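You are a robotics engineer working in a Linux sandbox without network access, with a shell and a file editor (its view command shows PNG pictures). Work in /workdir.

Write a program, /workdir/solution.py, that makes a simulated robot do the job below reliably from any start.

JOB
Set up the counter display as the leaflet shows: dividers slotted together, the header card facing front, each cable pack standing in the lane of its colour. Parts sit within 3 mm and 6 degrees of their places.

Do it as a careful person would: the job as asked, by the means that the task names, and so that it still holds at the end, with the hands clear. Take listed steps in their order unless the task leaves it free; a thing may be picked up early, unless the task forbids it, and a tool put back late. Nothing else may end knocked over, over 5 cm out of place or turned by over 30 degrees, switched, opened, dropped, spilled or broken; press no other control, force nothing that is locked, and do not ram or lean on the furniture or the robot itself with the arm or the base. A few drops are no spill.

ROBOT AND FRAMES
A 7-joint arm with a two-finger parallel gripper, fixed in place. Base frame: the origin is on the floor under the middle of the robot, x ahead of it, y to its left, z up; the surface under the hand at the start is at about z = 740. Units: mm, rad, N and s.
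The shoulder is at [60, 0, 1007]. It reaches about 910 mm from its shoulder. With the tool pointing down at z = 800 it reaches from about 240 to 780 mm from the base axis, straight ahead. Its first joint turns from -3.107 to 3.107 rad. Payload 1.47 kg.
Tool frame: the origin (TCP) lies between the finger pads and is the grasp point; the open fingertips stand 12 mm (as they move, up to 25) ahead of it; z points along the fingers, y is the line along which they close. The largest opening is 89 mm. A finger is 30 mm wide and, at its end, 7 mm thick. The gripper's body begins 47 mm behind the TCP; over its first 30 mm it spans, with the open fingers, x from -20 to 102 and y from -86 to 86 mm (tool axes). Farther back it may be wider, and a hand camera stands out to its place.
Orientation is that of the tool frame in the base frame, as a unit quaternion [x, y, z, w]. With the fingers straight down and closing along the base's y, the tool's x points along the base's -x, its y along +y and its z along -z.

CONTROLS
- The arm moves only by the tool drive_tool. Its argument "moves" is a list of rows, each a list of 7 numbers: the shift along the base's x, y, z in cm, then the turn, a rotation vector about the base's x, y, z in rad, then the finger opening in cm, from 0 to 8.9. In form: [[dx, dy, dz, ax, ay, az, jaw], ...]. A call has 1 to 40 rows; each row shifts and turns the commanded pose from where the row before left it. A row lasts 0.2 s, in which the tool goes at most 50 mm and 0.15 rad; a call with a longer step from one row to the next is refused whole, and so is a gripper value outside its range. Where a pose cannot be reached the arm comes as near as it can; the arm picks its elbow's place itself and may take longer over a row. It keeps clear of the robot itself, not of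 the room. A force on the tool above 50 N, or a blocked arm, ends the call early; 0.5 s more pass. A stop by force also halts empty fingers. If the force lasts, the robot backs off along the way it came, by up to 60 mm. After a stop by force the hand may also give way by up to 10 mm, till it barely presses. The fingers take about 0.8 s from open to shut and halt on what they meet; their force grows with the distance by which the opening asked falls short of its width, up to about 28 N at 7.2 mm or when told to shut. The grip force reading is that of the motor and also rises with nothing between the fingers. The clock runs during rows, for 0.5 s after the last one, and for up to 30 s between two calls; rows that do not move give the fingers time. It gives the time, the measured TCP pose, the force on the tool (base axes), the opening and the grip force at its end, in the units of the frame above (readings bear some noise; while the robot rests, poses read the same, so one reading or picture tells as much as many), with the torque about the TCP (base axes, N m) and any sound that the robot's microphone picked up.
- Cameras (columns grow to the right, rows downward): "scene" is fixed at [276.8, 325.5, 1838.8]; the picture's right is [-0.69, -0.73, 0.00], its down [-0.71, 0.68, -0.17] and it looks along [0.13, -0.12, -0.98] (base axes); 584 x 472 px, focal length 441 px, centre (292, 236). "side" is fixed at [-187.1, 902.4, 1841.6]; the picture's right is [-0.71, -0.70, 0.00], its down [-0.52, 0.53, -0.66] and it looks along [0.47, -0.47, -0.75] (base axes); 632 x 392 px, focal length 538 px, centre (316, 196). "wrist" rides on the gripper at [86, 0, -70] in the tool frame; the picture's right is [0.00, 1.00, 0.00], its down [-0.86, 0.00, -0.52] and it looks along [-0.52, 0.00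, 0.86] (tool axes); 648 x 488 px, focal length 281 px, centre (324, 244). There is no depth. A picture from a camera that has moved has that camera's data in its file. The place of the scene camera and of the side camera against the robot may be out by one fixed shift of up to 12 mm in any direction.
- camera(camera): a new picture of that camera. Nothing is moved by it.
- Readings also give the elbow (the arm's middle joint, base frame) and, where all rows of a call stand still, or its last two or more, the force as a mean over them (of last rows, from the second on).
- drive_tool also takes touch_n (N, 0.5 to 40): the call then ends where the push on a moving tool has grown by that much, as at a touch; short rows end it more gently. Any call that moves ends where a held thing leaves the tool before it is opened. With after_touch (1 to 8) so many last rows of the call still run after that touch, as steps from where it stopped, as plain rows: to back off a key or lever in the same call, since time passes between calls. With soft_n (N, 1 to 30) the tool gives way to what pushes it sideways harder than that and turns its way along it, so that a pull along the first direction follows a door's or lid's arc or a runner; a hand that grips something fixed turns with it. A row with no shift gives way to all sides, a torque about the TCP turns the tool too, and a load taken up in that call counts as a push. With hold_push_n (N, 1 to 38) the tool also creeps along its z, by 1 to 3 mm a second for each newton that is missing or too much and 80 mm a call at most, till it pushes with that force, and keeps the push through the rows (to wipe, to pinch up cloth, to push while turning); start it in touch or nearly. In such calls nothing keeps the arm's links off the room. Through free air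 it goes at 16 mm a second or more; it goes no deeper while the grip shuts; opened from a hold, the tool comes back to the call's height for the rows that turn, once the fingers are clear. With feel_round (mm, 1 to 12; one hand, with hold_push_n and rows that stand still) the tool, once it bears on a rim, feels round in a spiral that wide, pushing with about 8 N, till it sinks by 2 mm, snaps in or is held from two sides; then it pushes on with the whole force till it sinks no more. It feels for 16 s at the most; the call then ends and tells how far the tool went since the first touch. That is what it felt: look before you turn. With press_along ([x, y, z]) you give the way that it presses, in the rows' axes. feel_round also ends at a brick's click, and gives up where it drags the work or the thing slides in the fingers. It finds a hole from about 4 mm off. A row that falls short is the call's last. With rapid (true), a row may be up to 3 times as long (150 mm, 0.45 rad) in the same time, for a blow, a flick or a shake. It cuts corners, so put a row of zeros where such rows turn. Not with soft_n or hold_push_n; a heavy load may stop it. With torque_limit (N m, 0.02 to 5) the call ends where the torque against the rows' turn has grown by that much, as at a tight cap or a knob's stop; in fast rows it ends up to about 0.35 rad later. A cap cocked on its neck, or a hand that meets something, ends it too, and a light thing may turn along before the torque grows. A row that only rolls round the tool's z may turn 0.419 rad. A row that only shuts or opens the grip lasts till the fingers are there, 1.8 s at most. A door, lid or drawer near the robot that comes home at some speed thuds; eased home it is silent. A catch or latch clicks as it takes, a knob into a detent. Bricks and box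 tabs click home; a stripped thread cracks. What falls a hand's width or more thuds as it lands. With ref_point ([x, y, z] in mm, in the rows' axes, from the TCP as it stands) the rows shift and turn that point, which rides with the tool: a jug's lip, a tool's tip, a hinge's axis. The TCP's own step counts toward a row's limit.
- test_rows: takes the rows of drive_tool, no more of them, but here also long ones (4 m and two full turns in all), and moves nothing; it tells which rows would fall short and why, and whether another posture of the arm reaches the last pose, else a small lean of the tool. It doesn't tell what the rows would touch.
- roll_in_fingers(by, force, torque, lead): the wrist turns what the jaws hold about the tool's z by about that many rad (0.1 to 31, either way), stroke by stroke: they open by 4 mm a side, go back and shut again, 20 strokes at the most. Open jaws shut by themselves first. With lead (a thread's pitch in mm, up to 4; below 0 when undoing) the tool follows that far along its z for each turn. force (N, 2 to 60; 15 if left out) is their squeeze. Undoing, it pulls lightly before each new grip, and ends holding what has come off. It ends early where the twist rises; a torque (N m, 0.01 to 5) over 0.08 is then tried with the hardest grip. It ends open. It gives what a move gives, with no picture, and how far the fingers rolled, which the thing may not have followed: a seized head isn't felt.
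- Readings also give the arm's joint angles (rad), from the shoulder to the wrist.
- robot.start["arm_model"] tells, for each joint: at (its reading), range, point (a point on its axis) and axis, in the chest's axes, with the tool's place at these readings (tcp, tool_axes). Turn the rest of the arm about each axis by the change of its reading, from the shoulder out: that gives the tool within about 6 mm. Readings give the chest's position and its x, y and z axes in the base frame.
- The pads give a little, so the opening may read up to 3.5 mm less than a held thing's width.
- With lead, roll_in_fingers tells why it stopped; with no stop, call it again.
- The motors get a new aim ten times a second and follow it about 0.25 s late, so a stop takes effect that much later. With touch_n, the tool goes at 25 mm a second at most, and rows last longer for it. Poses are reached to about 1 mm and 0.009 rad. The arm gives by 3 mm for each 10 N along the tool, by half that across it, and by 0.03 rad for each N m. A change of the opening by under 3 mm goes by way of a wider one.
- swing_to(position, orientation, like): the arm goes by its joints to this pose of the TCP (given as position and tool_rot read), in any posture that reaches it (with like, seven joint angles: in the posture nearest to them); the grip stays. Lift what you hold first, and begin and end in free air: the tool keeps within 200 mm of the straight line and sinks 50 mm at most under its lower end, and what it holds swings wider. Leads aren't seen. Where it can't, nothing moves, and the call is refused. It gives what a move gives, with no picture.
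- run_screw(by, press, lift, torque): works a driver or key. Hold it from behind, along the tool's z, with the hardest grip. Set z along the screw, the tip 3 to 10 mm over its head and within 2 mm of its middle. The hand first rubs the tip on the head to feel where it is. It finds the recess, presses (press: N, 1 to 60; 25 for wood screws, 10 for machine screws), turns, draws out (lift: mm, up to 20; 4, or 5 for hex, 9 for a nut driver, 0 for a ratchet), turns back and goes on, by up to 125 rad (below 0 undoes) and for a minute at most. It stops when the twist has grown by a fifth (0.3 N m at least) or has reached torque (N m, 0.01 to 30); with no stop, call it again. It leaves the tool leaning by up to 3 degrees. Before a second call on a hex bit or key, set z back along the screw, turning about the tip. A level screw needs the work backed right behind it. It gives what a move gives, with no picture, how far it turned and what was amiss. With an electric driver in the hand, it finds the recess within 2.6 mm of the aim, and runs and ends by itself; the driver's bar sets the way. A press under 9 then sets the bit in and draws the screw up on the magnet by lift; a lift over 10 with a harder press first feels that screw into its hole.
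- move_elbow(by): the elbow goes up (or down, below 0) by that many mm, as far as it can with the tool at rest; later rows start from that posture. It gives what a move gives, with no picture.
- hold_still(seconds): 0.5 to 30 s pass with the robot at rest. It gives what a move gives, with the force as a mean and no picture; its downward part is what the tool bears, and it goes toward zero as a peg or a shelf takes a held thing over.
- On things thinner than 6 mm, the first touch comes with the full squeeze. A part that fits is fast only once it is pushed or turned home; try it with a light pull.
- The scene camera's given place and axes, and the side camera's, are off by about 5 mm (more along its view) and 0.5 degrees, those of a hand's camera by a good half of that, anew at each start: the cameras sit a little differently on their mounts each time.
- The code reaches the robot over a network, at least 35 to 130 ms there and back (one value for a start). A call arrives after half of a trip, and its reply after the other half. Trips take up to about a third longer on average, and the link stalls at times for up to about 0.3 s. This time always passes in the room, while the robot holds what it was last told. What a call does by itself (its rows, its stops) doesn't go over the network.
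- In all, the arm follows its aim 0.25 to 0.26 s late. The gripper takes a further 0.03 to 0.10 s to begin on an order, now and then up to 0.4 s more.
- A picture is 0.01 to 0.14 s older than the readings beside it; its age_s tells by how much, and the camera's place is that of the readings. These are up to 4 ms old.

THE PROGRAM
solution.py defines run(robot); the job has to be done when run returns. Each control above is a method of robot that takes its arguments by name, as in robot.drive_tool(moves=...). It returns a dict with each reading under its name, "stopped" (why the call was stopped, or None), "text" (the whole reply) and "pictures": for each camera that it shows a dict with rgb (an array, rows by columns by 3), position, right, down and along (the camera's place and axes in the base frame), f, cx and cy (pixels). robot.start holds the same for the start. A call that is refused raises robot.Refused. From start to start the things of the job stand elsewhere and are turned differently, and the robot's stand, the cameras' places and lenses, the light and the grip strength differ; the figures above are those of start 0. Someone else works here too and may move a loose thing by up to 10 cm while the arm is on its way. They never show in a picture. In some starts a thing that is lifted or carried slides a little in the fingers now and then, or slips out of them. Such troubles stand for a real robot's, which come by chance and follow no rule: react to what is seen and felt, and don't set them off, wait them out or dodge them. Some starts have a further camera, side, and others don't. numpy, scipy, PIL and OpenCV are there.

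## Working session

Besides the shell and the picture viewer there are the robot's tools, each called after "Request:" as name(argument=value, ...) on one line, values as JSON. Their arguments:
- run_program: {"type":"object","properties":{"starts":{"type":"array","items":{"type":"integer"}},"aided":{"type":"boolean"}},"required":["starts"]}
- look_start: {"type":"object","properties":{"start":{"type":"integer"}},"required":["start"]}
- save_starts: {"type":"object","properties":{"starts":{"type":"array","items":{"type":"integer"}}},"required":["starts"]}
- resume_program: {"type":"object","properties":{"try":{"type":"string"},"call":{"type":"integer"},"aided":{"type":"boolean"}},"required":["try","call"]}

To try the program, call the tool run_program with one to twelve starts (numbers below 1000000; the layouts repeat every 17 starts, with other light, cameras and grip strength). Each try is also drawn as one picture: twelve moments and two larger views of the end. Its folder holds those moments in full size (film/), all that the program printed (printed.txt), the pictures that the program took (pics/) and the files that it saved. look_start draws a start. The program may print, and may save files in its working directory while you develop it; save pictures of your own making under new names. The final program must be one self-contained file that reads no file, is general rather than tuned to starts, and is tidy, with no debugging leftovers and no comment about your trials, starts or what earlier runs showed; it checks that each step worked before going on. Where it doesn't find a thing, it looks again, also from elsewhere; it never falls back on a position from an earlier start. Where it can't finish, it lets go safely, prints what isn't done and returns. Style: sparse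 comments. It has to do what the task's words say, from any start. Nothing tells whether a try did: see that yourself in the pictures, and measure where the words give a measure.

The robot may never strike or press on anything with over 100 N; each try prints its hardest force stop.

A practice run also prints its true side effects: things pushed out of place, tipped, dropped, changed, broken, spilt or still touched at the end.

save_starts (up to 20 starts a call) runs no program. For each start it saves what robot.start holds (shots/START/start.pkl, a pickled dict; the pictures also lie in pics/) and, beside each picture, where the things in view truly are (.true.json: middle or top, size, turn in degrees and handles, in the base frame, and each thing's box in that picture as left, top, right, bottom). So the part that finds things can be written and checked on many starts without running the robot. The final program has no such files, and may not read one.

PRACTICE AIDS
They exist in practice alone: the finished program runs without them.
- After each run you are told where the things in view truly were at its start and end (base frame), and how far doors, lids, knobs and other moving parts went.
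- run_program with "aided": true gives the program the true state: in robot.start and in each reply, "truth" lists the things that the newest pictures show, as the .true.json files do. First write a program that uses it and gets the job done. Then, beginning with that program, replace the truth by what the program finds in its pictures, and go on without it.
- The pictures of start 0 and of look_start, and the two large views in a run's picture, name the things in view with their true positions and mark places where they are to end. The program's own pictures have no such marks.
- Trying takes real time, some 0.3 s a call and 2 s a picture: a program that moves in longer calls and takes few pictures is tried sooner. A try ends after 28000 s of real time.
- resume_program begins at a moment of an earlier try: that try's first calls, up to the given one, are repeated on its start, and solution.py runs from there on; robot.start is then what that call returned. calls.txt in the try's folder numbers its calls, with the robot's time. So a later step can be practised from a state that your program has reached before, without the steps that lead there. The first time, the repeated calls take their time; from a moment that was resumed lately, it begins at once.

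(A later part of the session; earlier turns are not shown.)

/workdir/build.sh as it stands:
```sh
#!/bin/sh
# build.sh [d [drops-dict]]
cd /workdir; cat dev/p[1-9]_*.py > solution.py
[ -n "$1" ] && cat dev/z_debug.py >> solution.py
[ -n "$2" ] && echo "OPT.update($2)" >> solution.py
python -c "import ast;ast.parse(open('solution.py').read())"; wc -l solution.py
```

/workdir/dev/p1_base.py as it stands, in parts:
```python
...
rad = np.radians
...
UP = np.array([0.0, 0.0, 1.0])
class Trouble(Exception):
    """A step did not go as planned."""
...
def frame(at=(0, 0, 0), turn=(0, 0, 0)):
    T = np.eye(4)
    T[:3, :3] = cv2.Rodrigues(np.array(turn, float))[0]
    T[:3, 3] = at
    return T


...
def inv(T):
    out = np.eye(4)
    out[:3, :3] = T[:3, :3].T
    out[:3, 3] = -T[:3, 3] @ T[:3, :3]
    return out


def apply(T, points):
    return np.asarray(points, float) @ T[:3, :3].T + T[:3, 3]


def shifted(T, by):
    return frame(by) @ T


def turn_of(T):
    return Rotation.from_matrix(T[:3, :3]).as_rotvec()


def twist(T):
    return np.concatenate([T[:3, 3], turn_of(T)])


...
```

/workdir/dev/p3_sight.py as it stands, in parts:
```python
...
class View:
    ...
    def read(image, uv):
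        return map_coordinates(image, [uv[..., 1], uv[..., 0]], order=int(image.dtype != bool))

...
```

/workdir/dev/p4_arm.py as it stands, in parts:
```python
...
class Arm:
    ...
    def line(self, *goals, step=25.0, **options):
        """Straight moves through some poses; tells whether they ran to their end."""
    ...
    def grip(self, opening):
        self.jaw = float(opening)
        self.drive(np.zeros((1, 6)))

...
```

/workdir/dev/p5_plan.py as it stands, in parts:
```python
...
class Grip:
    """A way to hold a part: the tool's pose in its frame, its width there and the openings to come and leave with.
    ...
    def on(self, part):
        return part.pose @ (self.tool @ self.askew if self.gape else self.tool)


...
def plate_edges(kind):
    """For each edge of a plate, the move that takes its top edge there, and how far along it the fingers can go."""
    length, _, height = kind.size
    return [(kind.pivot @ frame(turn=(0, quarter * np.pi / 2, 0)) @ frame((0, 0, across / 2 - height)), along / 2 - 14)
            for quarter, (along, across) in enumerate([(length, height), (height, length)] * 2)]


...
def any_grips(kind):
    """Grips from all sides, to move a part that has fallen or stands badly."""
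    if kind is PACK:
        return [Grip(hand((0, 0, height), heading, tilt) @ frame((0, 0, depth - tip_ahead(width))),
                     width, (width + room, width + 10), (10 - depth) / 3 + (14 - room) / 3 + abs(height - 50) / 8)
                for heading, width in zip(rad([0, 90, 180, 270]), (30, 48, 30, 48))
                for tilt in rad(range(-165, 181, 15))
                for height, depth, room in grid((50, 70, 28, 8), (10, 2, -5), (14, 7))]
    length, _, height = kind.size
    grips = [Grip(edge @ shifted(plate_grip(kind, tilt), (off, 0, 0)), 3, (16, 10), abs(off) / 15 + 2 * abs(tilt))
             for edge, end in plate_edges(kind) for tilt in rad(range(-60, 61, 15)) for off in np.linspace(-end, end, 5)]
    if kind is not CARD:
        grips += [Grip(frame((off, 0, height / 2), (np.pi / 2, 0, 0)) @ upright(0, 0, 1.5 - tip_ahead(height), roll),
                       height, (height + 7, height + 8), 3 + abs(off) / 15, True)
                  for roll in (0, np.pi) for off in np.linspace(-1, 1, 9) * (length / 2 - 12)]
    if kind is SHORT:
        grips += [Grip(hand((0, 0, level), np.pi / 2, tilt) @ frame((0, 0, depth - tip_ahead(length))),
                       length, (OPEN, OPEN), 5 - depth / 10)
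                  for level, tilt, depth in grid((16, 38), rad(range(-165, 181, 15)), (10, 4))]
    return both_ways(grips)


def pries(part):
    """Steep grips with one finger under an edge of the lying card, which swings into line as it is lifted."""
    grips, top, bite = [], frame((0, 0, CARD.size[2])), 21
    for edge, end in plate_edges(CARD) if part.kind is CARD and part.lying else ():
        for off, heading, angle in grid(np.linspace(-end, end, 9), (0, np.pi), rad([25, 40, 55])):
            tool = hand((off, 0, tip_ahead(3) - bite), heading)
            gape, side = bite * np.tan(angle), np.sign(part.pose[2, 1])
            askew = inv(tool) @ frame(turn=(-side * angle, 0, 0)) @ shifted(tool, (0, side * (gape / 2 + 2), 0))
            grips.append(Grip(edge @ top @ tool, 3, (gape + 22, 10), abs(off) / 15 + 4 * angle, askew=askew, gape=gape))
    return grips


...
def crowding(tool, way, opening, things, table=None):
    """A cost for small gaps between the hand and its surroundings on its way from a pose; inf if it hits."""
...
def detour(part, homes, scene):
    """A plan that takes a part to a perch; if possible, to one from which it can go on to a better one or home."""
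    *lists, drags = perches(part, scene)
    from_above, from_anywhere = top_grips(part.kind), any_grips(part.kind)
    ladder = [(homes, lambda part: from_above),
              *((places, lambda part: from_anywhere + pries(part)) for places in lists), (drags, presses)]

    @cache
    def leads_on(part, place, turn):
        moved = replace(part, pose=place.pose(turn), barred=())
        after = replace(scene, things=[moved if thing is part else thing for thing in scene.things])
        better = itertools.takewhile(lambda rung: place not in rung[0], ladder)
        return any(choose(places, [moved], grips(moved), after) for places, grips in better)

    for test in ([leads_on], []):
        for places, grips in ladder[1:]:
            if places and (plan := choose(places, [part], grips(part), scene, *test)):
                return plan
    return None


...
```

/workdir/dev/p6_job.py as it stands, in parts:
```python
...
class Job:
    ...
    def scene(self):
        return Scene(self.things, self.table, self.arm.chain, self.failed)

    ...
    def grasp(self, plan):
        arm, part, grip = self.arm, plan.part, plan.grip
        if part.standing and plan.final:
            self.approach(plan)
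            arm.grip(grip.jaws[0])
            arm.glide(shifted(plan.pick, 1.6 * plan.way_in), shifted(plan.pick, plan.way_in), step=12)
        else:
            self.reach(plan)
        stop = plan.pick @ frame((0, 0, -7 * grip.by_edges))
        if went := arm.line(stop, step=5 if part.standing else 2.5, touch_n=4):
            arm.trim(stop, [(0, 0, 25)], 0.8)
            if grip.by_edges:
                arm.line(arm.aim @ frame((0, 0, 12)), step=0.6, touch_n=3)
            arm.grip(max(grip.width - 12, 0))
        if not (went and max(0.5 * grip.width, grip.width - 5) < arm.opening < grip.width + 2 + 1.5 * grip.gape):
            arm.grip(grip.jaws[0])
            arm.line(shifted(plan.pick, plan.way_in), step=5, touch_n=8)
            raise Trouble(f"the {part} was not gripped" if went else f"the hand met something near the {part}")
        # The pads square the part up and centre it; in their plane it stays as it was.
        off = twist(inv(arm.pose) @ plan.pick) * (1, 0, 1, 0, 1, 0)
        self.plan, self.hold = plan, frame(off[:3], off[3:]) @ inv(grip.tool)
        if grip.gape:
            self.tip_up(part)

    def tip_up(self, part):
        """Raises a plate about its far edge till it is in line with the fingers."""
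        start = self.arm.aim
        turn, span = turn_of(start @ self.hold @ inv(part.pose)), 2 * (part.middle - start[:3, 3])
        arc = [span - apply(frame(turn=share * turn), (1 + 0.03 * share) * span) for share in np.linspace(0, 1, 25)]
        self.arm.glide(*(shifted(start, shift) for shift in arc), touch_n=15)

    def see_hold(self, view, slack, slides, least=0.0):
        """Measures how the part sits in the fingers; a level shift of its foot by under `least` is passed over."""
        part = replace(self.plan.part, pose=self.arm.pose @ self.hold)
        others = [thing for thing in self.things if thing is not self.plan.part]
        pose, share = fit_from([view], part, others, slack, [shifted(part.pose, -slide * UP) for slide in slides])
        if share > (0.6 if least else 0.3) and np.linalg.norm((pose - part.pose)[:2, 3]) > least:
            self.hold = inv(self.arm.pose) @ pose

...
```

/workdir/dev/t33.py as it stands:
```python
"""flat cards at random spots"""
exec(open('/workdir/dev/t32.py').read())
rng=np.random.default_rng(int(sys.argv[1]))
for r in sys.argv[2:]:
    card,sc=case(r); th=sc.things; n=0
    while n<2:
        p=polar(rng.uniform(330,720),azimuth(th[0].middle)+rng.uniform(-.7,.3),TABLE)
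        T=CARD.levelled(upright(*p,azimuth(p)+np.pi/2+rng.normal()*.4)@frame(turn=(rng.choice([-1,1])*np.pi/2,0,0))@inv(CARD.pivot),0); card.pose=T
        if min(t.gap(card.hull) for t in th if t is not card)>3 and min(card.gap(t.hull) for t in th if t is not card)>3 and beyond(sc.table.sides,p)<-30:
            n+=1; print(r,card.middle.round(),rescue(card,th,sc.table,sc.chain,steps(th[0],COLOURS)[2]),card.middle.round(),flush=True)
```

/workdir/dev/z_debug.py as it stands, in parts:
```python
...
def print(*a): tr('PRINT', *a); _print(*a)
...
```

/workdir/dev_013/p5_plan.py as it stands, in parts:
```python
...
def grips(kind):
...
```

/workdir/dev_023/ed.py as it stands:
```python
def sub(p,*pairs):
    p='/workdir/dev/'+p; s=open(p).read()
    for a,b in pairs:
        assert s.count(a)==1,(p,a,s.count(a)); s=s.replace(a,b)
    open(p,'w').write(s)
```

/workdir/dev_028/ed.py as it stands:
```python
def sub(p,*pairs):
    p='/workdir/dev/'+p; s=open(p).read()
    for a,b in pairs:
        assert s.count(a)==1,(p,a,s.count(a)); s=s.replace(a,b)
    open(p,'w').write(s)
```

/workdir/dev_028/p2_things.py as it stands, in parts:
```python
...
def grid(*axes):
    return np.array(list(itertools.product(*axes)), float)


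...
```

```bash
cd /workdir; python - <<'E'
exec(open('dev/ed.py').read())
s=open('dev/p6_job.py').read()
a=s.index('        if not (went and max(0.5'); b=s.index('    def see_hold')
s=s[:a]+'''        # The pads square the part up and centre it; in their plane it stays as it was.
        off = twist(inv(arm.pose) @ plan.pick) * (1, 0, 1, 0, 1, 0)
        self.hold = frame(off[:3], off[3:]) @ inv(grip.tool)
        held = went and max(0.5 * grip.width, grip.width - 5) < arm.opening < grip.width + 2 + 1.5 * grip.gape
        if not held or grip.gape and not self.tip_up(part):
            arm.grip(grip.jaws[0])
            arm.line(shifted(arm.aim if went else plan.pick, plan.way_in), step=5, touch_n=8)
            raise Trouble(f"the {part} was not gripped" if went else f"the hand met something near the {part}")
        self.plan = plan

    def tip_up(self, part):
        """Raises a plate about its far edge till it is in line with the fingers; tells whether that went well."""
        start = self.arm.aim
        turn, span = turn_of(start @ self.hold @ inv(part.pose)), 2 * (part.middle - start[:3, 3])
        arc = [span - apply(frame(turn=share * turn), (1 + 0.03 * share) * span) for share in np.linspace(0, 1, 25)]
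        if went := self.arm.line(*(shifted(start, shift) for shift in arc), touch_n=15):
            part.pose = self.arm.pose @ self.hold
        return went

'''+s[b:]
open('dev/p6_job.py','w').write(s)
sub('p5_plan.py',("def pries(part):","def pries(part, table):"),
('''            grips.append(Grip(edge @ top @ tool, 3, (gape + 22, 10), abs(off) / 15 + 4 * angle, askew=askew, gape=gape))
''','''            grip = Grip(edge @ top @ tool, 3, (gape + 22, 10), abs(off) / 15 + 4 * angle, askew=askew, gape=gape)
            grip.cost += crowding(grip.on(part), UP, gape, [], table)
            grips.append(grip)
'''),
('''    ladder = [(homes, lambda part: from_above),
              *((places, lambda part: from_anywhere + pries(part)) for places in lists), (drags, presses)]
''','''    ladder = [(homes, lambda part: from_above),
              *((places, lambda part: from_anywhere + pries(part, scene.table)) for places in lists), (drags, presses)]
'''))
E
cat dev/t13.py; (timeout 500 python dev/t31.py 112 217 220 108 & timeout 500 python dev/t33.py 1 217 218 220 ; wait); awk 'length>120{print FILENAME": "FNR}' dev/p[1-6]_*.py
```

```text
exec(open('/workdir/dev/lib13.py').read())
kind={'l':LONG,'s':SHORT,'p':PACK,'c':CARD}[sys.argv[1]]; n=int(sys.argv[2])
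for d in sys.argv[3:]:
  for k in range(n):
    rng=np.random.default_rng([k,int(d[-2:])]); th,table,chain=scene(d); part,homes=prepare(th,kind,rng); a=part.middle
    for _ in range(300):
        at=a+(th[0].middle-a)*rng.random()+rng.normal(size=3)*50
        att=frame(turn=(np.pi/2*rng.choice([-1,1]),0,0)) if kind is not PACK or rng.random()<.7 else frame(turn=(0,np.pi/2,0))
        T=kind.levelled(upright(*at,rng.random()*6.3)@att@inv(kind.pivot),0); H=apply(T,kind.hull)
        room=min(min(t.gap(H),gap(kind.boxes,T,t.hull)) for t in th if t is not part)
        if 0<room<(12 if k%2 else 999) and not (np.abs(apply(inv(th[0].pose),H)[:,:2])<(122,48)).all(1).any(): break
    else: continue
    part.pose=T; print(d[-2:],k,part.middle[:2].round(),round(room),rescue(part,th,table,chain,homes),flush=True)
112 [652. 370. 763.] [-0.   -0.97 -0.24] OK [DRAG tab y 0>0][w3+29 hold x 21>90][w3 hold z 0>90] [w3 stan z 10>10] 10s
217 [575.  76. 768.] [0.01 0.96 0.29] OK [w3+17 hold z 33>0] [w3 stan z 10>10] 2s
220 [612. 438. 769.] [-0.03  0.96  0.27] OK [w3+29 hold z 19>0] [w3 stan z 10>10] 2s
217 [ 739. -110.  742.] OK [DRAG tab y 20>20][DRAG tab y 20>20][w3+29 hold x 35>90] [w3 stan z 55>35] 14s [ 579. -114.  864.]
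108 [377. 521. 799.] [ 0.01  0.99 -0.12] OK [w3+17 stan x 51>0] [w3 stan z 50>40] 3s
217 [703.  -6. 742.] OK [DRAG tab y 40>40][DRAG tab y 40>40][w3+9 hold z 65>0] [w3 stan z 10>10] 15s [579. -99. 832.]
218 [711. -66. 742.] OK [DRAG tab y 20>20][w3+17 hold z 50>0] [w3 stan z 10>10] 6s [580. -49. 832.]
218 [776.  70. 742.] OK [DRAG tab y 20>20][DRAG tab y 40>40][DRAG tab y 40>40][w3+9 hold z 65>0] [w3 stan z 10>10] 19s [580. -49. 832.]
220 [158. 431. 742.] OK [DRAG tab y 0>0][w3+17 stan x 50>90][w3 rack z 0>90] [w3 stan z 30>30] 32s [128. 736. 832.]
220 [140. 429. 742.] OK [w3 hold x 90>30][w3 rack z 0>90] [w3 stan z 30>30] 14s [128. 736. 832.]
dev/p5_plan.py: 135
```

```bash
cd /workdir; python - <<'E'
exec(open('dev/ed.py').read())
sub('p5_plan.py',("             for edge, end in plate_edges(kind) for tilt in rad(range(-60, 61, 15)) for off in np.linspace(-end, end, 5)]","             for edge, end in plate_edges(kind)\n             for tilt, off in grid(rad(range(-60, 61, 15)), np.linspace(-end, end, 5))]"))
E
sed -n '60,64p' runs/026_start198/calls.txt | cut -c1-200; grep -l "left the tool" runs/*/calls.txt | wc -l; grep -h "left the tool" runs/*/trace.txt | grep -v practice | head -3; for f in $(grep -lE "stop: .*(left|slip|held)" runs/0[12]*/trace.txt); do awk -v f=${f:5:12} '/PLAN/{p=$0} /held [0-9]/{h=$1} /stop: .*(left|slip|held thing)/ && !/practice/{sub(/.*\| /,"",p); sub(/tilts.* to/,"to",p); s=$0; sub(/.*\] \[/,"[",s); print f, $1-h, p, s}' $f; done | sed 's/  */ /g' | cut -c1-130
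```

```text
60 106.5 s swing_to
61 107.7 s swing_to
62 107.7 s camera
63 108.8 s drive_tool
64 108.9 s camera
0
204    stop: in row 5: the held thing left the tool; the commande [ 0.4 -0.1  4.2]
204 PRINT Stopped: the arm did not get there (stopped in row 5: the held thing left the tool; the commanded pose is now the measured one).
212    stop: in row 3: the held thing left the tool; the commande [0.9 0.4 3.2]
012_start43/ 204 195 PLAN short divider at 60 mm [537. 48.] tilt 10 16 False 204 stop: in row 5: the held thing left the tool; the
012_start49/ 212 200 PLAN short divider at -60 mm [256. 529.] tilt 10 16 False 212 stop: in row 3: the held thing left the tool; t
013_start34/ 316 307 PLAN orange pack, back row [283. 93.] tilt 11 52 True 316 stop: thing left the tool; the commanded pose is no
013_start37/ 111 102 PLAN short divider at 60 mm [ 64. 657.] tilt 10 16 True 111 stop: in row 8: the held thing left the tool; the
013_start44/ 360 351 PLAN orange pack, front row [437. 191.] tilt 11 52 True 360 stop: thing left the tool; the commanded pose is 
014_start33/ 2 287 PLAN blue pack, back row blue cable pack [425. 359. 791.] to [355. 498. 795.] [ 0. -0. 1.] [ 413.6 373. 1051.8]
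014_start33/ 2 330 PLAN red pack, back row red cable pack [405. 253. 791.] to [289. 597. 795.] [-0. 0. 1.] [ 404.2 250.1 1007.7]
014_start33/ 2 619 PLAN aside blue cable pack [496. 368. 755.] to [320. 260. 791.] [0. 0. 1.] [500.5 369. 883.6]
014_start37/ 2 122 PLAN short divider at 0 mm short divider [-20. 743. 770.] to [218. 465. 770.] [ 0. -0. 1.] [-18.2 739.6 830.7]
015_start40/ 4 46 PLAN long divider long divider [163. 770. 770.] to [312. 498. 770.] [0. 0. 1.] [288.4 599.9 879.5]
015_start40/ 5 46 PLAN long divider long divider [163. 770. 770.] to [312. 498. 770.] [0. 0. 1.] [288.4 599.8 879.2]
015_start40/ 2 1817 PLAN aside long divider [223. 711. 863.] to [223. 712. 864.] [1. 0. 0.] [ 226.8 707.5 1013.9]
015_start58/ 2 91 PLAN short divider at 0 mm short divider [460. 491. 770.] to [448. 157. 770.] [ 0. -0. 1.] [460.9 488.2 834.5]
015_start58/ 6 773 PLAN blue pack, front row blue cable pack [ 304. -289. 791.] to [441. 121. 795.] [-0. -0. 1.] [402. 78.3 981. ]
015_start59/ 3 352 PLAN red pack, back row red cable pack [ 394. -105. 791.] to [498. 99. 795.] [-0. -0. 1.] [ 389.6 -107.8 1054.7
015_start59/ 8 601 PLAN aside red cable pack [363. -52. 765.] to [400. -50. 791.] [0. 0. 1.] [390.1 -61.5 846.7]
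016_start71/ 4 short divider [ 26. 524. 742.] to [ 75. 648. 786.] [-1. -0. 0.] [ 52.7 502.1 854.4]
017_start90/ 6 short divider [297. 613. 741.] to [146. 648. 786.] [1. 0. 0.] [238.6 588.3 889.2]
018_start112 28 header card [586. 304. 832.] to [335. 334. 832.] [-0. 0. 1.] [586.4 301.6 985.4]
019_start123 2 blue cable pack [489. 80. 791.] to [270. 529. 795.] [-0. 0. 1.] [494.7 80. 972.7]
019_start126 7 long divider [509. 429. 770.] to [448. 156. 770.] [-0. 0. 1.] [446.5 158. 872.9]
019_start126 4 red cable pack [ 318. -162. 791.] to [431. 246. 795.] [-0. 0. 1.] [ 373.4 -108.5 982.7]
019_start127 2 short divider [460. 490. 770.] to [353. 150. 770.] [-0. 0. 1.] [460.1 488.2 878.7]
022_start146 2 short divider [162. 700. 770.] to [259. 338. 770.] [-0. 0. 1.] [163.7 697.9 830.6]
022_start146 2 blue cable pack [410. 284. 791.] to [270. 371. 795.] [-0. -0. 1.] [ 407. 279.5 1054.8]
022_start147 2 red cable pack [554. 36. 791.] to [562. 380. 795.] [0. 0. 1.] [ 559.2 36.4 1018.8]
022_start148 4 blue cable pack [454. 120. 791.] to [208. 503. 795.] [ 0. -0. 1.] [ 452.9 223.7 1055.8]
022_start148 2 orange cable pack [539. 255. 791.] to [160. 468. 795.] [ 0. -0. 1.] [ 537. 247.6 1051.7]
022_start148 5 orange cable pack [366. 194. 792.] to [133. 502. 795.] [0. 0. 1.] [ 297. 411.6 1052.6]
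022_start148 3 red cable pack [432. 275. 792.] to [276. 612. 795.] [0. 0. 1.] [ 431.3 282.5 1049. ]
022_start149 2 blue cable pack [444. 10. 792.] to [469. 223. 795.] [0. 0. 1.] [442.8 14.9 879.2]
024_start164 2 blue cable pack [ 456. -122. 791.] to [505. 273. 795.] [-0. -0. 1.] [ 451.8 -123.9 1025. ]
024_start164 3 blue cable pack [ 456. -121. 791.] to [505. 273. 795.] [0. 0. 1.] [ 499.8 -23.2 1057.6]
024_start165 5 orange cable pack [365. 194. 791.] to [133. 500. 795.] [0. 0. 1.] [ 301.2 408.4 1055.3]
024_start168 90 header card [585. 373. 832.] to [318. 486. 831.] [0. 0. 1.] [319.5 487.3 980.6]
024_start168 3 orange cable pack [359. 190. 791.] to [343. 391. 795.] [0. 0. 1.] [354.7 187. 978.9]
024_start175 4 yellow cable pack [370. 310. 791.] to [312. 471. 795.] [-0. -0. 1.] [376. 351.9 981.9]
024_start175 4 blue cable pack [401. 229. 792.] to [379. 491. 795.] [-0. -0. 1.] [428.9 342.7 931.1]
027_start205 2 header card [ 580. -100. 832.] to [461. 162. 831.] [0. 0. 1.] [ 578.7 -100.3 1020.6]
027_start205 2 yellow cable pack [ 397. -254. 791.] to [452. 203. 794.] [-0. -0. 1.] [ 392.7 -254.4 1054.2]
027_start205 4 red cable pack [ 345. -192. 791.] to [473. 258. 794.] [-0. -0. 1.] [ 410.6 -122. 1058.1]
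027_start205 2 blue cable pack [481. -2. 790.] to [430. 147. 794.] [-0. -0. 1.] [ 476.8 -2.4 1048.4]
027_start207 4 short divider [-21. 743. 770.] to [218. 465. 770.] [ 0. -0. 1.] [ 84.7 685.6 883.1]
027_start207 2 short divider [ 91. 771. 770.] to [177. 509. 770.] [ 0. -0. 1.] [ 94.2 767.6 841.5]
027_start213 14 short divider [460. 320. 770.] to [503. 91. 770.] [ 0. -0. 1.] [502.1 89.4 855.6]
028_start228 5 orange cable pack [289. -80. 791.] to [468. 65. 795.] [-0. 0. 1.] [385.9 -4.9 930.7]
```

```bash
cd /workdir; cat > dev/moves.py <<'E'
import pickle,glob,numpy as np
n=0
for f in sorted(glob.glob('/workdir/runs/0*/mini.pkl')):
    M=pickle.load(open(f,'rb')); known={}; n+=1; slip=-99
    for m in M:
        if 'left the tool' in (m['r'].get('stopped') or ''): slip=m['i']
        T=m['r'].get('truth') or []
        for name in {q['name'] for q in T}:
            C=[np.array(q['centre']) for q in T if q['name']==name]; K=known.setdefault(name,[]); full=len(K)>=(3 if 'short' in name else 2 if 'pack' in name else 1)
            for c in C:
                d=min([np.linalg.norm(c-k) for k in K],default=999)
                if d>8:
                    if full and np.linalg.norm((c-m['r']['position'])[:2])>170 and m['i']-slip>8 and not ('030_' in f and 'card' in name): print(f[14:26],m['i'],name,c,round(d),m['r']['position'])
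                    K.append(c)
print(n)
E
python dev/moves.py | head -30
```

```text
024_start175 338 display stand [329. 463. 769.] 27 [303.7, 271.3, 794.1]
024_start175 338 blue cable pack [330. 499. 795.] 27 [303.7, 271.3, 794.1]
024_start175 338 yellow cable pack [297. 447. 795.] 27 [303.7, 271.3, 794.1]
024_start175 338 orange cable pack [364. 549. 795.] 28 [303.7, 271.3, 794.1]
024_start175 338 orange cable pack [401. 523. 795.] 29 [303.7, 271.3, 794.1]
024_start175 338 header card [294. 485. 831.] 27 [303.7, 271.3, 794.1]
028_start218 225 blue cable pack [446.  -3. 755.] 79 [702.1, 62.2, 773.6]
028_start218 225 red cable pack [532.   7. 770.] 23 [702.1, 62.2, 773.6]
029_start222 168 blue cable pack [435. -23. 760.] 59 [433.4, 160.3, 973.4]
029_start222 168 yellow cable pack [339. -34. 786.] 49 [433.4, 160.3, 973.4]
029_start235 162 display stand [454. 256. 769.] 32 [442.8, 32.7, 919.6]
029_start235 162 long divider [451. 257. 770.] 31 [442.8, 32.7, 919.6]
030_start240 127 leaflet [ 729. -870.  873.] 1249 [541.5, -471.8, 750.3]
030_start245 149 leaflet [ 729. -970.  873.] 1252 [565.6, -572.1, 855.3]
66
```

```bash
cd /workdir; ./build.sh d "drops={'short divider':.5,'long divider':.45},steps=[0,1],drag=.3,again=.1,most=2,cap=900,late=30,wall=1300"
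```

```text
1928 solution.py
```

Request:
run_program(starts=[246,247,248,249,250,251,252,253,254,255,256,257], aided=true)

```text
start 246: the program ran to its end; ended at 419 s after 281 calls; force stops 0; side effects: none; picture: runs/031_start246/film.png
truly, at the start (base frame, mm): display stand middle [412.0, 135.0, 769.0], turned 168.0 degrees; long divider middle [510.0, 430.0, 770.0], turned -90.0 degrees; short divider middle [460.0, 490.0, 770.0], turned -90.0 degrees; short divider middle [460.0, 370.0, 770.0], turned -90.0 degrees; short divider middle [560.0, 430.0, 770.0], turned -90.0 degrees; header card middle [579.0, -150.0, 831.0], turned -90.0 degrees; red cable pack middle [394.0, -106.0, 791.0], turned -63.0 degrees; red cable pack middle [334.0, -184.0, 791.0], turned -118.0 degrees; yellow cable pack middle [325.0, 14.0, 791.0], turned -71.0 degrees; yellow cable pack middle [452.0, -226.0, 791.0], turned -58.0 degrees; blue cable pack middle [396.0, -311.0, 791.0], turned 76.0 degrees; blue cable pack middle [432.0, -30.0, 791.0], turned -128.0 degrees; orange cable pack middle [506.0, -104.0, 791.0], turned -85.0 degrees; orange cable pack middle [298.0, -52.0, 791.0], turned 171.0 degrees
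truly, at the end (base frame, mm): display stand middle [411.0, 135.0, 769.0], turned 168.0 degrees; long divider middle [412.0, 138.0, 770.0], turned 168.0 degrees; short divider middle [353.0, 151.0, 770.0], turned -102.0 degrees; short divider middle [412.0, 138.0, 770.0], turned -102.0 degrees; short divider middle [471.0, 126.0, 770.0], turned -102.0 degrees; header card middle [579.0, -150.0, 831.0], turned -90.0 degrees; red cable pack middle [394.0, -106.0, 791.0], turned -63.0 degrees; red cable pack middle [334.0, -184.0, 791.0], turned -118.0 degrees; yellow cable pack middle [325.0, 14.0, 791.0], turned -71.0 degrees; yellow cable pack middle [452.0, -226.0, 791.0], turned -58.0 degrees; blue cable pack middle [396.0, -311.0, 791.0], turned 76.0 degrees; blue cable pack middle [432.0, -30.0, 791.0], turned -128.0 degrees; orange cable pack middle [506.0, -104.0, 791.0], turned -85.0 degrees; orange cable pack middle [298.0, -52.0, 791.0], turned 171.0 degrees
Trying again: the part slipped out.
The display is set up.

start 247: the program ran to its end; ended at 691 s after 411 calls; force stops 0; side effects: none; picture: runs/031_start247/film.png
truly, at the start (base frame, mm): display stand middle [503.0, 93.0, 769.0], turned -46.0 degrees; long divider middle [510.0, 380.0, 770.0], turned -90.0 degrees; short divider middle [460.0, 440.0, 770.0], turned -90.0 degrees; short divider middle [460.0, 320.0, 770.0], turned -90.0 degrees; short divider middle [560.0, 380.0, 770.0], turned -90.0 degrees; header card middle [579.0, -200.0, 831.0], turned -90.0 degrees; red cable pack middle [485.0, -165.0, 791.0], turned 7.0 degrees; red cable pack middle [380.0, -159.0, 791.0], turned -80.0 degrees; yellow cable pack middle [418.0, -79.0, 791.0],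 turned -57.0 degrees; yellow cable pack middle [526.0, -345.0, 791.0], turned -77.0 degrees; blue cable pack middle [283.0, -230.0, 791.0], turned 100.0 degrees; blue cable pack middle [519.0, -79.0, 791.0], turned 125.0 degrees; orange cable pack middle [515.0, -262.0, 791.0], turned -91.0 degrees; orange cable pack middle [304.0, -107.0, 791.0], turned -70.0 degrees
truly, at the end (base frame, mm): display stand middle [506.0, 93.0, 769.0], turned -47.0 degrees; long divider middle [503.0, 90.0, 770.0], turned 133.0 degrees; short divider middle [462.0, 134.0, 770.0], turned -137.0 degrees; short divider middle [544.0, 46.0, 770.0], turned 43.0 degrees; short divider middle [503.0, 90.0, 770.0], turned -137.0 degrees; header card middle [579.0, -200.0, 831.0], turned -90.0 degrees; red cable pack middle [485.0, -165.0, 791.0], turned 7.0 degrees; red cable pack middle [380.0, -159.0, 791.0], turned -80.0 degrees; yellow cable pack middle [418.0, -79.0, 791.0], turned -57.0 degrees; yellow cable pack middle [526.0, -345.0, 791.0], turned -77.0 degrees; blue cable pack middle [283.0, -230.0, 791.0], turned 100.0 degrees; blue cable pack middle [519.0, -79.0, 791.0], turned 125.0 degrees; orange cable pack middle [515.0, -262.0, 791.0], turned -91.0 degrees; orange cable pack middle [304.0, -107.0, 791.0], turned -70.0 degrees; leaflet middle [810.0, 217.0, 873.0], turned -71.0 degrees
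Trying again: the part slipped out.
Trying again: the part slipped out.
The display is set up.

start 248: the program ran to its end; ended at 402 s after 257 calls; force stops 0; side effects: none; picture: runs/031_start248/film.png
truly, at the start (base frame, mm): display stand middle [310.0, 370.0, 769.0], turned -145.0 degrees; long divider middle [127.0, 665.0, 770.0], turned -45.0 degrees; short divider middle [50.0, 672.0, 770.0], turned -45.0 degrees; short divider middle [134.0, 587.0, 770.0], turned -45.0 degrees; short divider middle [163.0, 700.0, 770.0], turned -45.0 degrees; header card middle [586.0, 303.0, 831.0], turned -45.0 degrees; red cable pack middle [500.0, 279.0, 791.0], turned -43.0 degrees; red cable pack middle [420.0, 73.0, 791.0], turned -73.0 degrees; yellow cable pack middle [355.0, 227.0, 791.0], turned -74.0 degrees; yellow cable pack middle [575.0, 111.0, 791.0], turned -54.0 degrees; blue cable pack middle [542.0, 31.0, 791.0], turned -139.0 degrees; blue cable pack middle [410.0, 284.0, 791.0], turned -28.0 degrees; orange cable pack middle [550.0, 196.0, 791.0], turned -96.0 degrees; orange cable pack middle [437.0, 191.0, 791.0], turned -38.0 degrees; leaflet middle [411.0, 706.0, 873.0], turned -57.0 degrees
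truly, at the end (base frame, mm): display stand middle [311.0, 370.0, 769.0], turned -145.0 degrees; long divider middle [308.0, 374.0, 770.0], turned -145.0 degrees; short divider middle [357.0, 408.0, 770.0], turned -55.0 degrees; short divider middle [309.0, 373.0, 770.0], turned -55.0 degrees; short divider middle [259.0, 339.0, 770.0], turned -55.0 degrees; header card middle [586.0, 303.0, 831.0], turned -45.0 degrees; red cable pack middle [500.0, 279.0, 791.0], turned -43.0 degrees; red cable pack middle [420.0, 73.0, 791.0], turned -73.0 degrees; yellow cable pack middle [355.0, 227.0, 791.0], turned -74.0 degrees; yellow cable pack middle [575.0, 111.0, 791.0], turned -54.0 degrees; blue cable pack middle [542.0, 31.0, 791.0], turned -139.0 degrees; blue cable pack middle [410.0, 284.0, 791.0], turned -28.0 degrees; orange cable pack middle [550.0, 196.0, 791.0], turned -96.0 degrees; orange cable pack middle [437.0, 191.0, 791.0], turned -38.0 degrees; leaflet middle [411.0, 706.0, 873.0], turned -57.0 degrees
Trying again: the part slipped out.
The display is set up.

start 249: the program ran to its end; ended at 700 s after 407 calls; force stops 0; side effects: none; picture: runs/031_start249/film.png
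truly, at the start (base frame, mm): display stand middle [542.0, 288.0, 769.0], turned -118.0 degrees; long divider middle [610.0, 580.0, 770.0], turned -90.0 degrees; short divider middle [560.0, 640.0, 770.0], turned -90.0 degrees; short divider middle [560.0, 520.0, 770.0], turned -90.0 degrees; short divider middle [660.0, 580.0, 770.0], turned -90.0 degrees; header card middle [679.0, 0.0, 831.0], turned -90.0 degrees; red cable pack middle [554.0, 36.0, 791.0], turned -101.0 degrees; red cable pack middle [483.0, -54.0, 791.0], turned -83.0 degrees; yellow cable pack middle [472.0, 103.0, 791.0], turned -77.0 degrees; yellow cable pack middle [554.0, -108.0, 791.0], turned -96.0 degrees; blue cable pack middle [456.0, -122.0, 791.0], turned -73.0 degrees; blue cable pack middle [558.0, 99.0, 791.0], turned 6.0 degrees; orange cable pack middle [620.0, 39.0, 791.0], turned -85.0 degrees; orange cable pack middle [497.0, 21.0, 791.0], turned -76.0 degrees
truly, at the end (base frame, mm): display stand middle [542.0, 288.0, 769.0], turned -118.0 degrees; long divider middle [538.0, 290.0, 770.0], turned -118.0 degrees; short divider middle [510.0, 237.0, 770.0], turned 152.0 degrees; short divider middle [567.0, 342.0, 770.0], turned -29.0 degrees; short divider middle [538.0, 290.0, 770.0], turned 152.0 degrees; header card middle [679.0, 0.0, 831.0], turned -90.0 degrees; red cable pack middle [554.0, 36.0, 791.0], turned -101.0 degrees; red cable pack middle [483.0, -54.0, 791.0], turned -83.0 degrees; yellow cable pack middle [472.0, 103.0, 791.0], turned -77.0 degrees; yellow cable pack middle [554.0, -108.0, 791.0], turned -96.0 degrees; blue cable pack middle [456.0, -122.0, 791.0], turned -73.0 degrees; blue cable pack middle [558.0, 99.0, 791.0], turned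 6.0 degrees; orange cable pack middle [620.0, 39.0, 791.0], turned -85.0 degrees; orange cable pack middle [497.0, 21.0, 791.0], turned -76.0 degrees; leaflet middle [923.0, 373.0, 873.0], turned -90.0 degrees
Trying again: the part slipped out.
Trying again: the part slipped out.
The display is set up.

start 250: the program ran to its end; ended at 399 s after 265 calls; force stops 0; side effects: none; picture: runs/031_start250/film.png
truly, at the start (base frame, mm): display stand middle [219.0, 534.0, 769.0], turned -143.0 degrees; long divider middle [127.0, 735.0, 770.0], turned -45.0 degrees; short divider middle [50.0, 742.0, 770.0], turned -45.0 degrees; short divider middle [134.0, 658.0, 770.0], turned -45.0 degrees; short divider middle [163.0, 771.0, 770.0], turned -45.0 degrees; header card middle [586.0, 374.0, 831.0], turned -45.0 degrees; red cable pack middle [330.0, 272.0, 791.0], turned -24.0 degrees; red cable pack middle [432.0, 275.0, 791.0], turned -40.0 degrees; yellow cable pack middle [353.0, 424.0, 791.0], turned -23.0 degrees; yellow cable pack middle [546.0, 118.0, 791.0], turned -47.0 degrees; blue cable pack middle [455.0, 119.0, 791.0], turned -31.0 degrees; blue cable pack middle [417.0, 357.0, 791.0], turned -28.0 degrees; orange cable pack middle [539.0, 254.0, 791.0], turned -18.0 degrees; orange cable pack middle [365.0, 194.0, 791.0], turned -50.0 degrees
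truly, at the end (base frame, mm): display stand middle [218.0, 534.0, 769.0], turned -143.0 degrees; long divider middle [216.0, 538.0, 770.0], turned -143.0 degrees; short divider middle [216.0, 537.0, 770.0], turned -53.0 degrees; short divider middle [168.0, 501.0, 770.0], turned -53.0 degrees; short divider middle [264.0, 574.0, 770.0], turned -53.0 degrees; header card middle [586.0, 374.0, 831.0], turned -45.0 degrees; red cable pack middle [330.0, 272.0, 791.0], turned -24.0 degrees; red cable pack middle [432.0, 275.0, 791.0], turned -40.0 degrees; yellow cable pack middle [353.0, 424.0, 791.0], turned -23.0 degrees; yellow cable pack middle [546.0, 118.0, 791.0], turned -47.0 degrees; blue cable pack middle [455.0, 119.0, 791.0], turned -31.0 degrees; blue cable pack middle [417.0, 357.0, 791.0], turned -28.0 degrees; orange cable pack middle [539.0, 254.0, 791.0], turned -18.0 degrees; orange cable pack middle [365.0, 194.0, 791.0], turned -50.0 degrees; leaflet middle [425.0, 791.0, 873.0], turned -32.0 degrees
Trying again: the part slipped out.
The display is set up.

start 251: the program ran to its end; ended at 882 s after 471 calls; force stops 0; side effects: none; picture: runs/031_start251/film.png
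truly, at the start (base frame, mm): display stand middle [432.0, 202.0, 769.0], turned 68.0 degrees; long divider middle [510.0, 480.0, 770.0], turned -90.0 degrees; short divider middle [460.0, 540.0, 770.0], turned -90.0 degrees; short divider middle [460.0, 420.0, 770.0], turned -90.0 degrees; short divider middle [560.0, 480.0, 770.0], turned -90.0 degrees; header card middle [579.0, -100.0, 831.0], turned -90.0 degrees; red cable pack middle [433.0, -97.0, 791.0], turned -110.0 degrees; red cable pack middle [344.0, -124.0, 791.0], turned -97.0 degrees; yellow cable pack middle [385.0, 1.0, 791.0], turned -89.0 degrees; yellow cable pack middle [504.0, -265.0, 791.0], turned -59.0 degrees; blue cable pack middle [327.0, -224.0, 791.0], turned -50.0 degrees; blue cable pack middle [445.0, 10.0, 791.0], turned 21.0 degrees; orange cable pack middle [518.0, -126.0, 791.0], turned -95.0 degrees; orange cable pack middle [290.0, -53.0, 791.0], turned -75.0 degrees
truly, at the end (base frame, mm): display stand middle [433.0, 203.0, 769.0], turned 68.0 degrees; long divider middle [437.0, 202.0, 770.0], turned -112.0 degrees; short divider middle [459.0, 258.0, 770.0], turned 158.0 degrees; short divider middle [415.0, 146.0, 770.0], turned 158.0 degrees; short divider middle [437.0, 202.0, 770.0], turned 158.0 degrees; header card middle [579.0, -100.0, 831.0], turned -90.0 degrees; red cable pack middle [433.0, -97.0, 791.0], turned -110.0 degrees; red cable pack middle [344.0, -124.0, 791.0], turned -97.0 degrees; yellow cable pack middle [385.0, 1.0, 791.0], turned -89.0 degrees; yellow cable pack middle [504.0, -265.0, 791.0], turned -59.0 degrees; blue cable pack middle [327.0, -224.0, 791.0], turned -50.0 degrees; blue cable pack middle [445.0, 10.0, 791.0], turned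 21.0 degrees; orange cable pack middle [518.0, -126.0, 791.0], turned -95.0 degrees; orange cable pack middle [290.0, -53.0, 791.0], turned -75.0 degrees; leaflet middle [790.0, 353.0, 873.0], turned -100.0 degrees
Trying again: the part slipped out.
Trying again: the part slipped out.
Trying again: the part slipped out.
The display is set up.

start 252: the program ran to its end; ended at 447 s after 286 calls; force stops 0; side effects: none; picture: runs/031_start252/film.png
truly, at the start (base frame, mm): display stand middle [485.0, 250.0, 769.0], turned -86.0 degrees; long divider middle [510.0, 530.0, 770.0], turned -90.0 degrees; short divider middle [460.0, 590.0, 770.0], turned -90.0 degrees; short divider middle [460.0, 470.0, 770.0], turned -90.0 degrees; short divider middle [560.0, 530.0, 770.0], turned -90.0 degrees; header card middle [579.0, -50.0, 831.0], turned -90.0 degrees; red cable pack middle [527.0, 15.0, 791.0], turned -101.0 degrees; red cable pack middle [380.0, -75.0, 791.0], turned -75.0 degrees; yellow cable pack middle [335.0, 42.0, 791.0], turned -121.0 degrees; yellow cable pack middle [404.0, -187.0, 791.0], turned -58.0 degrees; blue cable pack middle [293.0, -158.0, 791.0], turned -56.0 degrees; blue cable pack middle [443.0, 67.0, 791.0], turned -161.0 degrees; orange cable pack middle [451.0, -95.0, 791.0], turned -93.0 degrees; orange cable pack middle [316.0, -30.0, 791.0], turned -87.0 degrees
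truly, at the end (base frame, mm): display stand middle [486.0, 251.0, 769.0], turned -86.0 degrees; long divider middle [482.0, 251.0, 770.0], turned -86.0 degrees; short divider middle [486.0, 192.0, 770.0], turned -176.0 degrees; short divider middle [482.0, 252.0, 770.0], turned -176.0 degrees; short divider middle [477.0, 311.0, 770.0], turned -176.0 degrees; header card middle [579.0, -50.0, 831.0], turned -90.0 degrees; red cable pack middle [527.0, 15.0, 791.0], turned -101.0 degrees; red cable pack middle [380.0, -75.0, 791.0], turned -75.0 degrees; yellow cable pack middle [335.0, 42.0, 791.0], turned -121.0 degrees; yellow cable pack middle [404.0, -187.0, 791.0], turned -58.0 degrees; blue cable pack middle [293.0, -158.0, 791.0], turned -56.0 degrees; blue cable pack middle [443.0, 67.0, 791.0], turned -161.0 degrees; orange cable pack middle [451.0, -95.0, 791.0], turned -93.0 degrees; orange cable pack middle [316.0, -30.0, 791.0], turned -87.0 degrees; leaflet middle [779.0, 442.0, 873.0], turned -96.0 degrees
Trying again: the part slipped out.
The display is set up.

start 253: the program ran to its end; ended at 407 s after 268 calls; force stops 0; side effects: none; picture: runs/031_start253/film.png
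truly, at the start (base frame, mm): display stand middle [275.0, 475.0, 769.0], turned -75.0 degrees; long divider middle [127.0, 735.0, 770.0], turned -45.0 degrees; short divider middle [50.0, 742.0, 770.0], turned -45.0 degrees; short divider middle [134.0, 658.0, 770.0], turned -45.0 degrees; short divider middle [163.0, 771.0, 770.0], turned -45.0 degrees; header card middle [586.0, 374.0, 831.0], turned -45.0 degrees; red cable pack middle [467.0, 267.0, 791.0], turned -36.0 degrees; red cable pack middle [430.0, 159.0, 791.0], turned -36.0 degrees; yellow cable pack middle [371.0, 299.0, 791.0], turned -39.0 degrees; yellow cable pack middle [554.0, 242.0, 791.0], turned -102.0 degrees; blue cable pack middle [533.0, 85.0, 791.0], turned -62.0 degrees; blue cable pack middle [400.0, 354.0, 791.0], turned -44.0 degrees; orange cable pack middle [507.0, 358.0, 791.0], turned 140.0 degrees; orange cable pack middle [359.0, 190.0, 791.0], turned -49.0 degrees
truly, at the end (base frame, mm): display stand middle [276.0, 476.0, 769.0], turned -75.0 degrees; long divider middle [271.0, 475.0, 770.0], turned -75.0 degrees; short divider middle [272.0, 475.0, 770.0], turned -165.0 degrees; short divider middle [287.0, 417.0, 770.0], turned -165.0 degrees; short divider middle [256.0, 533.0, 770.0], turned -165.0 degrees; header card middle [586.0, 374.0, 831.0], turned -45.0 degrees; red cable pack middle [467.0, 267.0, 791.0], turned -36.0 degrees; red cable pack middle [430.0, 159.0, 791.0], turned -36.0 degrees; yellow cable pack middle [371.0, 299.0, 791.0], turned -39.0 degrees; yellow cable pack middle [554.0, 242.0, 791.0], turned -102.0 degrees; blue cable pack middle [533.0, 85.0, 791.0], turned -62.0 degrees; blue cable pack middle [400.0, 354.0, 791.0], turned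 -44.0 degrees; orange cable pack middle [507.0, 358.0, 791.0], turned 140.0 degrees; orange cable pack middle [359.0, 190.0, 791.0], turned -49.0 degrees; leaflet middle [432.0, 793.0, 873.0], turned -52.0 degrees
Trying again: the part slipped out.
The display is set up.

start 254: the program ran to its end; ended at 1768 s after 902 calls; force stops 0; side effects: show short2 is still touched; picture: runs/031_start254/film.png
truly, at the start (base frame, mm): display stand middle [321.0, 513.0, 769.0], turned -56.0 degrees; long divider middle [127.0, 735.0, 770.0], turned -45.0 degrees; short divider middle [50.0, 742.0, 770.0], turned -45.0 degrees; short divider middle [134.0, 658.0, 770.0], turned -45.0 degrees; short divider middle [163.0, 771.0, 770.0], turned -45.0 degrees; header card middle [586.0, 374.0, 831.0], turned -45.0 degrees; red cable pack middle [541.0, 316.0, 791.0], turned -43.0 degrees; red cable pack middle [406.0, 254.0, 791.0], turned 162.0 degrees; yellow cable pack middle [279.0, 288.0, 791.0], turned -58.0 degrees; yellow cable pack middle [573.0, 176.0, 791.0], turned -49.0 degrees; blue cable pack middle [520.0, 108.0, 791.0], turned -34.0 degrees; blue cable pack middle [425.0, 359.0, 791.0], turned -158.0 degrees; orange cable pack middle [608.0, 264.0, 791.0], turned 89.0 degrees; orange cable pack middle [334.0, 212.0, 791.0], turned -51.0 degrees
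truly, at the end (base frame, mm): display stand middle [331.0, 519.0, 769.0], turned -56.0 degrees; long divider middle [328.0, 516.0, 770.0], turned -56.0 degrees; short divider middle [295.0, 567.0, 770.0], turned -146.0 degrees; short divider middle [361.0, 466.0, 770.0], turned -147.0 degrees; short divider middle [327.0, 516.0, 824.0], turned -146.0 degrees; header card middle [586.0, 374.0, 831.0], turned -45.0 degrees; red cable pack middle [541.0, 316.0, 791.0], turned -43.0 degrees; red cable pack middle [406.0, 254.0, 791.0], turned 162.0 degrees; yellow cable pack middle [279.0, 288.0, 791.0], turned -58.0 degrees; yellow cable pack middle [573.0, 176.0, 791.0], turned -49.0 degrees; blue cable pack middle [520.0, 108.0, 791.0], turned -34.0 degrees; blue cable pack middle [425.0, 359.0, 791.0], turned -158.0 degrees; orange cable pack middle [608.0, 264.0, 791.0], turned 89.0 degrees; orange cable pack middle [334.0, 212.0, 791.0], turned -51.0 degrees; leaflet middle [378.0, 735.0, 873.0], turned -46.0 degrees
Trying again: the part slipped out.
Trying again: the stand is not where it was.
Trying again: the short divider was not gripped.
Trying again: the hand met something near the short divider.
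Trying again: the part slipped out.
Trying again: the part slipped out.
CUT OFF

start 255: the program ran to its end; ended at 323 s after 216 calls; force stops 0; side effects: none; picture: runs/031_start255/film.png
truly, at the start (base frame, mm): display stand middle [491.0, 271.0, 769.0], turned -85.0 degrees; long divider middle [510.0, 580.0, 770.0], turned -90.0 degrees; short divider middle [460.0, 640.0, 770.0], turned -90.0 degrees; short divider middle [460.0, 520.0, 770.0], turned -90.0 degrees; short divider middle [560.0, 580.0, 770.0], turned -90.0 degrees; header card middle [579.0, 0.0, 831.0], turned -90.0 degrees; red cable pack middle [317.0, 21.0, 791.0], turned -164.0 degrees; red cable pack middle [353.0, -83.0, 791.0], turned -96.0 degrees; yellow cable pack middle [404.0, 91.0, 791.0], turned -85.0 degrees; yellow cable pack middle [511.0, -160.0, 791.0], turned -63.0 degrees; blue cable pack middle [429.0, -54.0, 791.0], turned -71.0 degrees; blue cable pack middle [330.0, 174.0, 791.0], turned -80.0 degrees; orange cable pack middle [511.0, 29.0, 791.0], turned -105.0 degrees; orange cable pack middle [283.0, 94.0, 791.0], turned -98.0 degrees
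truly, at the end (base frame, mm): display stand middle [493.0, 269.0, 769.0], turned -84.0 degrees; long divider middle [489.0, 269.0, 770.0], turned -84.0 degrees; short divider middle [488.0, 269.0, 770.0], turned -175.0 degrees; short divider middle [495.0, 209.0, 770.0], turned -174.0 degrees; short divider middle [483.0, 329.0, 770.0], turned -174.0 degrees; header card middle [579.0, 0.0, 831.0], turned -90.0 degrees; red cable pack middle [317.0, 21.0, 791.0], turned -164.0 degrees; red cable pack middle [353.0, -83.0, 791.0], turned -96.0 degrees; yellow cable pack middle [404.0, 91.0, 791.0], turned -85.0 degrees; yellow cable pack middle [511.0, -160.0, 791.0], turned -63.0 degrees; blue cable pack middle [429.0, -54.0, 791.0], turned -71.0 degrees; blue cable pack middle [330.0, 174.0, 791.0], turned -80.0 degrees; orange cable pack middle [511.0, 29.0, 791.0], turned -105.0 degrees; orange cable pack middle [283.0, 94.0, 791.0], turned -98.0 degrees; leaflet middle [833.0, 437.0, 873.0], turned -82.0 degrees
The display is set up.

start 256: the program ran to its end; ended at 404 s after 265 calls; force stops 0; side effects: none; picture: runs/031_start256/film.png
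truly, at the start (base frame, mm): display stand middle [416.0, 181.0, 769.0], turned -112.0 degrees; long divider middle [510.0, 480.0, 770.0], turned -90.0 degrees; short divider middle [460.0, 540.0, 770.0], turned -90.0 degrees; short divider middle [460.0, 420.0, 770.0], turned -90.0 degrees; short divider middle [560.0, 480.0, 770.0], turned -90.0 degrees; header card middle [579.0, -100.0, 831.0], turned -90.0 degrees; red cable pack middle [499.0, -78.0, 791.0], turned -85.0 degrees; red cable pack middle [345.0, -191.0, 791.0], turned -87.0 degrees; yellow cable pack middle [384.0, -15.0, 791.0], turned -63.0 degrees; yellow cable pack middle [397.0, -254.0, 791.0], turned -93.0 degrees; blue cable pack middle [290.0, -105.0, 791.0], turned -98.0 degrees; blue cable pack middle [481.0, -2.0, 791.0], turned -75.0 degrees; orange cable pack middle [505.0, -146.0, 791.0], turned -130.0 degrees; orange cable pack middle [292.0, -34.0, 791.0], turned -95.0 degrees
truly, at the end (base frame, mm): display stand middle [418.0, 181.0, 769.0], turned -112.0 degrees; long divider middle [414.0, 183.0, 770.0], turned -112.0 degrees; short divider middle [392.0, 127.0, 770.0], turned 158.0 degrees; short divider middle [413.0, 183.0, 770.0], turned 158.0 degrees; short divider middle [437.0, 238.0, 770.0], turned 158.0 degrees; header card middle [579.0, -100.0, 831.0], turned -90.0 degrees; red cable pack middle [499.0, -78.0, 791.0], turned -85.0 degrees; red cable pack middle [345.0, -191.0, 791.0], turned -87.0 degrees; yellow cable pack middle [384.0, -15.0, 791.0], turned -63.0 degrees; yellow cable pack middle [397.0, -254.0, 791.0], turned -93.0 degrees; blue cable pack middle [290.0, -105.0, 791.0], turned -98.0 degrees; blue cable pack middle [481.0, -2.0, 791.0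], turned -75.0 degrees; orange cable pack middle [505.0, -146.0, 791.0], turned -130.0 degrees; orange cable pack middle [292.0, -34.0, 791.0], turned -95.0 degrees
Trying again: the part slipped out.
The display is set up.

start 257: the program ran to its end; ended at 784 s after 471 calls; force stops 0; side effects: none; picture: runs/031_start257/film.png
truly, at the start (base frame, mm): display stand middle [444.0, 258.0, 769.0], turned -97.0 degrees; long divider middle [510.0, 530.0, 770.0], turned -90.0 degrees; short divider middle [460.0, 590.0, 770.0], turned -90.0 degrees; short divider middle [460.0, 470.0, 770.0], turned -90.0 degrees; short divider middle [560.0, 530.0, 770.0], turned -90.0 degrees; header card middle [579.0, -50.0, 831.0], turned -90.0 degrees; red cable pack middle [447.0, -12.0, 791.0], turned -97.0 degrees; red cable pack middle [364.0, -17.0, 791.0], turned -44.0 degrees; yellow cable pack middle [406.0, 59.0, 791.0], turned -79.0 degrees; yellow cable pack middle [467.0, -122.0, 791.0], turned -75.0 degrees; blue cable pack middle [307.0, -187.0, 791.0], turned -51.0 degrees; blue cable pack middle [483.0, 88.0, 791.0], turned -86.0 degrees; orange cable pack middle [505.0, -30.0, 791.0], turned -89.0 degrees; orange cable pack middle [294.0, -32.0, 791.0], turned -72.0 degrees
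truly, at the end (base frame, mm): display stand middle [446.0, 261.0, 769.0], turned -97.0 degrees; long divider middle [442.0, 262.0, 770.0], turned 83.0 degrees; short divider middle [449.0, 321.0, 770.0], turned -7.0 degrees; short divider middle [435.0, 202.0, 770.0], turned 174.0 degrees; short divider middle [442.0, 261.0, 770.0], turned 173.0 degrees; header card middle [579.0, -50.0, 831.0], turned -90.0 degrees; red cable pack middle [447.0, -12.0, 791.0], turned -97.0 degrees; red cable pack middle [364.0, -17.0, 791.0], turned -44.0 degrees; yellow cable pack middle [406.0, 59.0, 791.0], turned -79.0 degrees; yellow cable pack middle [467.0, -122.0, 791.0], turned -75.0 degrees; blue cable pack middle [307.0, -187.0, 791.0], turned -51.0 degrees; blue cable pack middle [483.0, 88.0, 791.0], turned -86.0 degrees; orange cable pack middle [505.0, -30.0, 791.0], turned -89.0 degrees; orange cable pack middle [294.0, -32.0, 791.0], turned -72.0 degrees; leaflet middle [839.0, 374.0, 873.0], turned -96.0 degrees
Trying again: the part slipped out.
Trying again: the part slipped out.
The display is set up.
```

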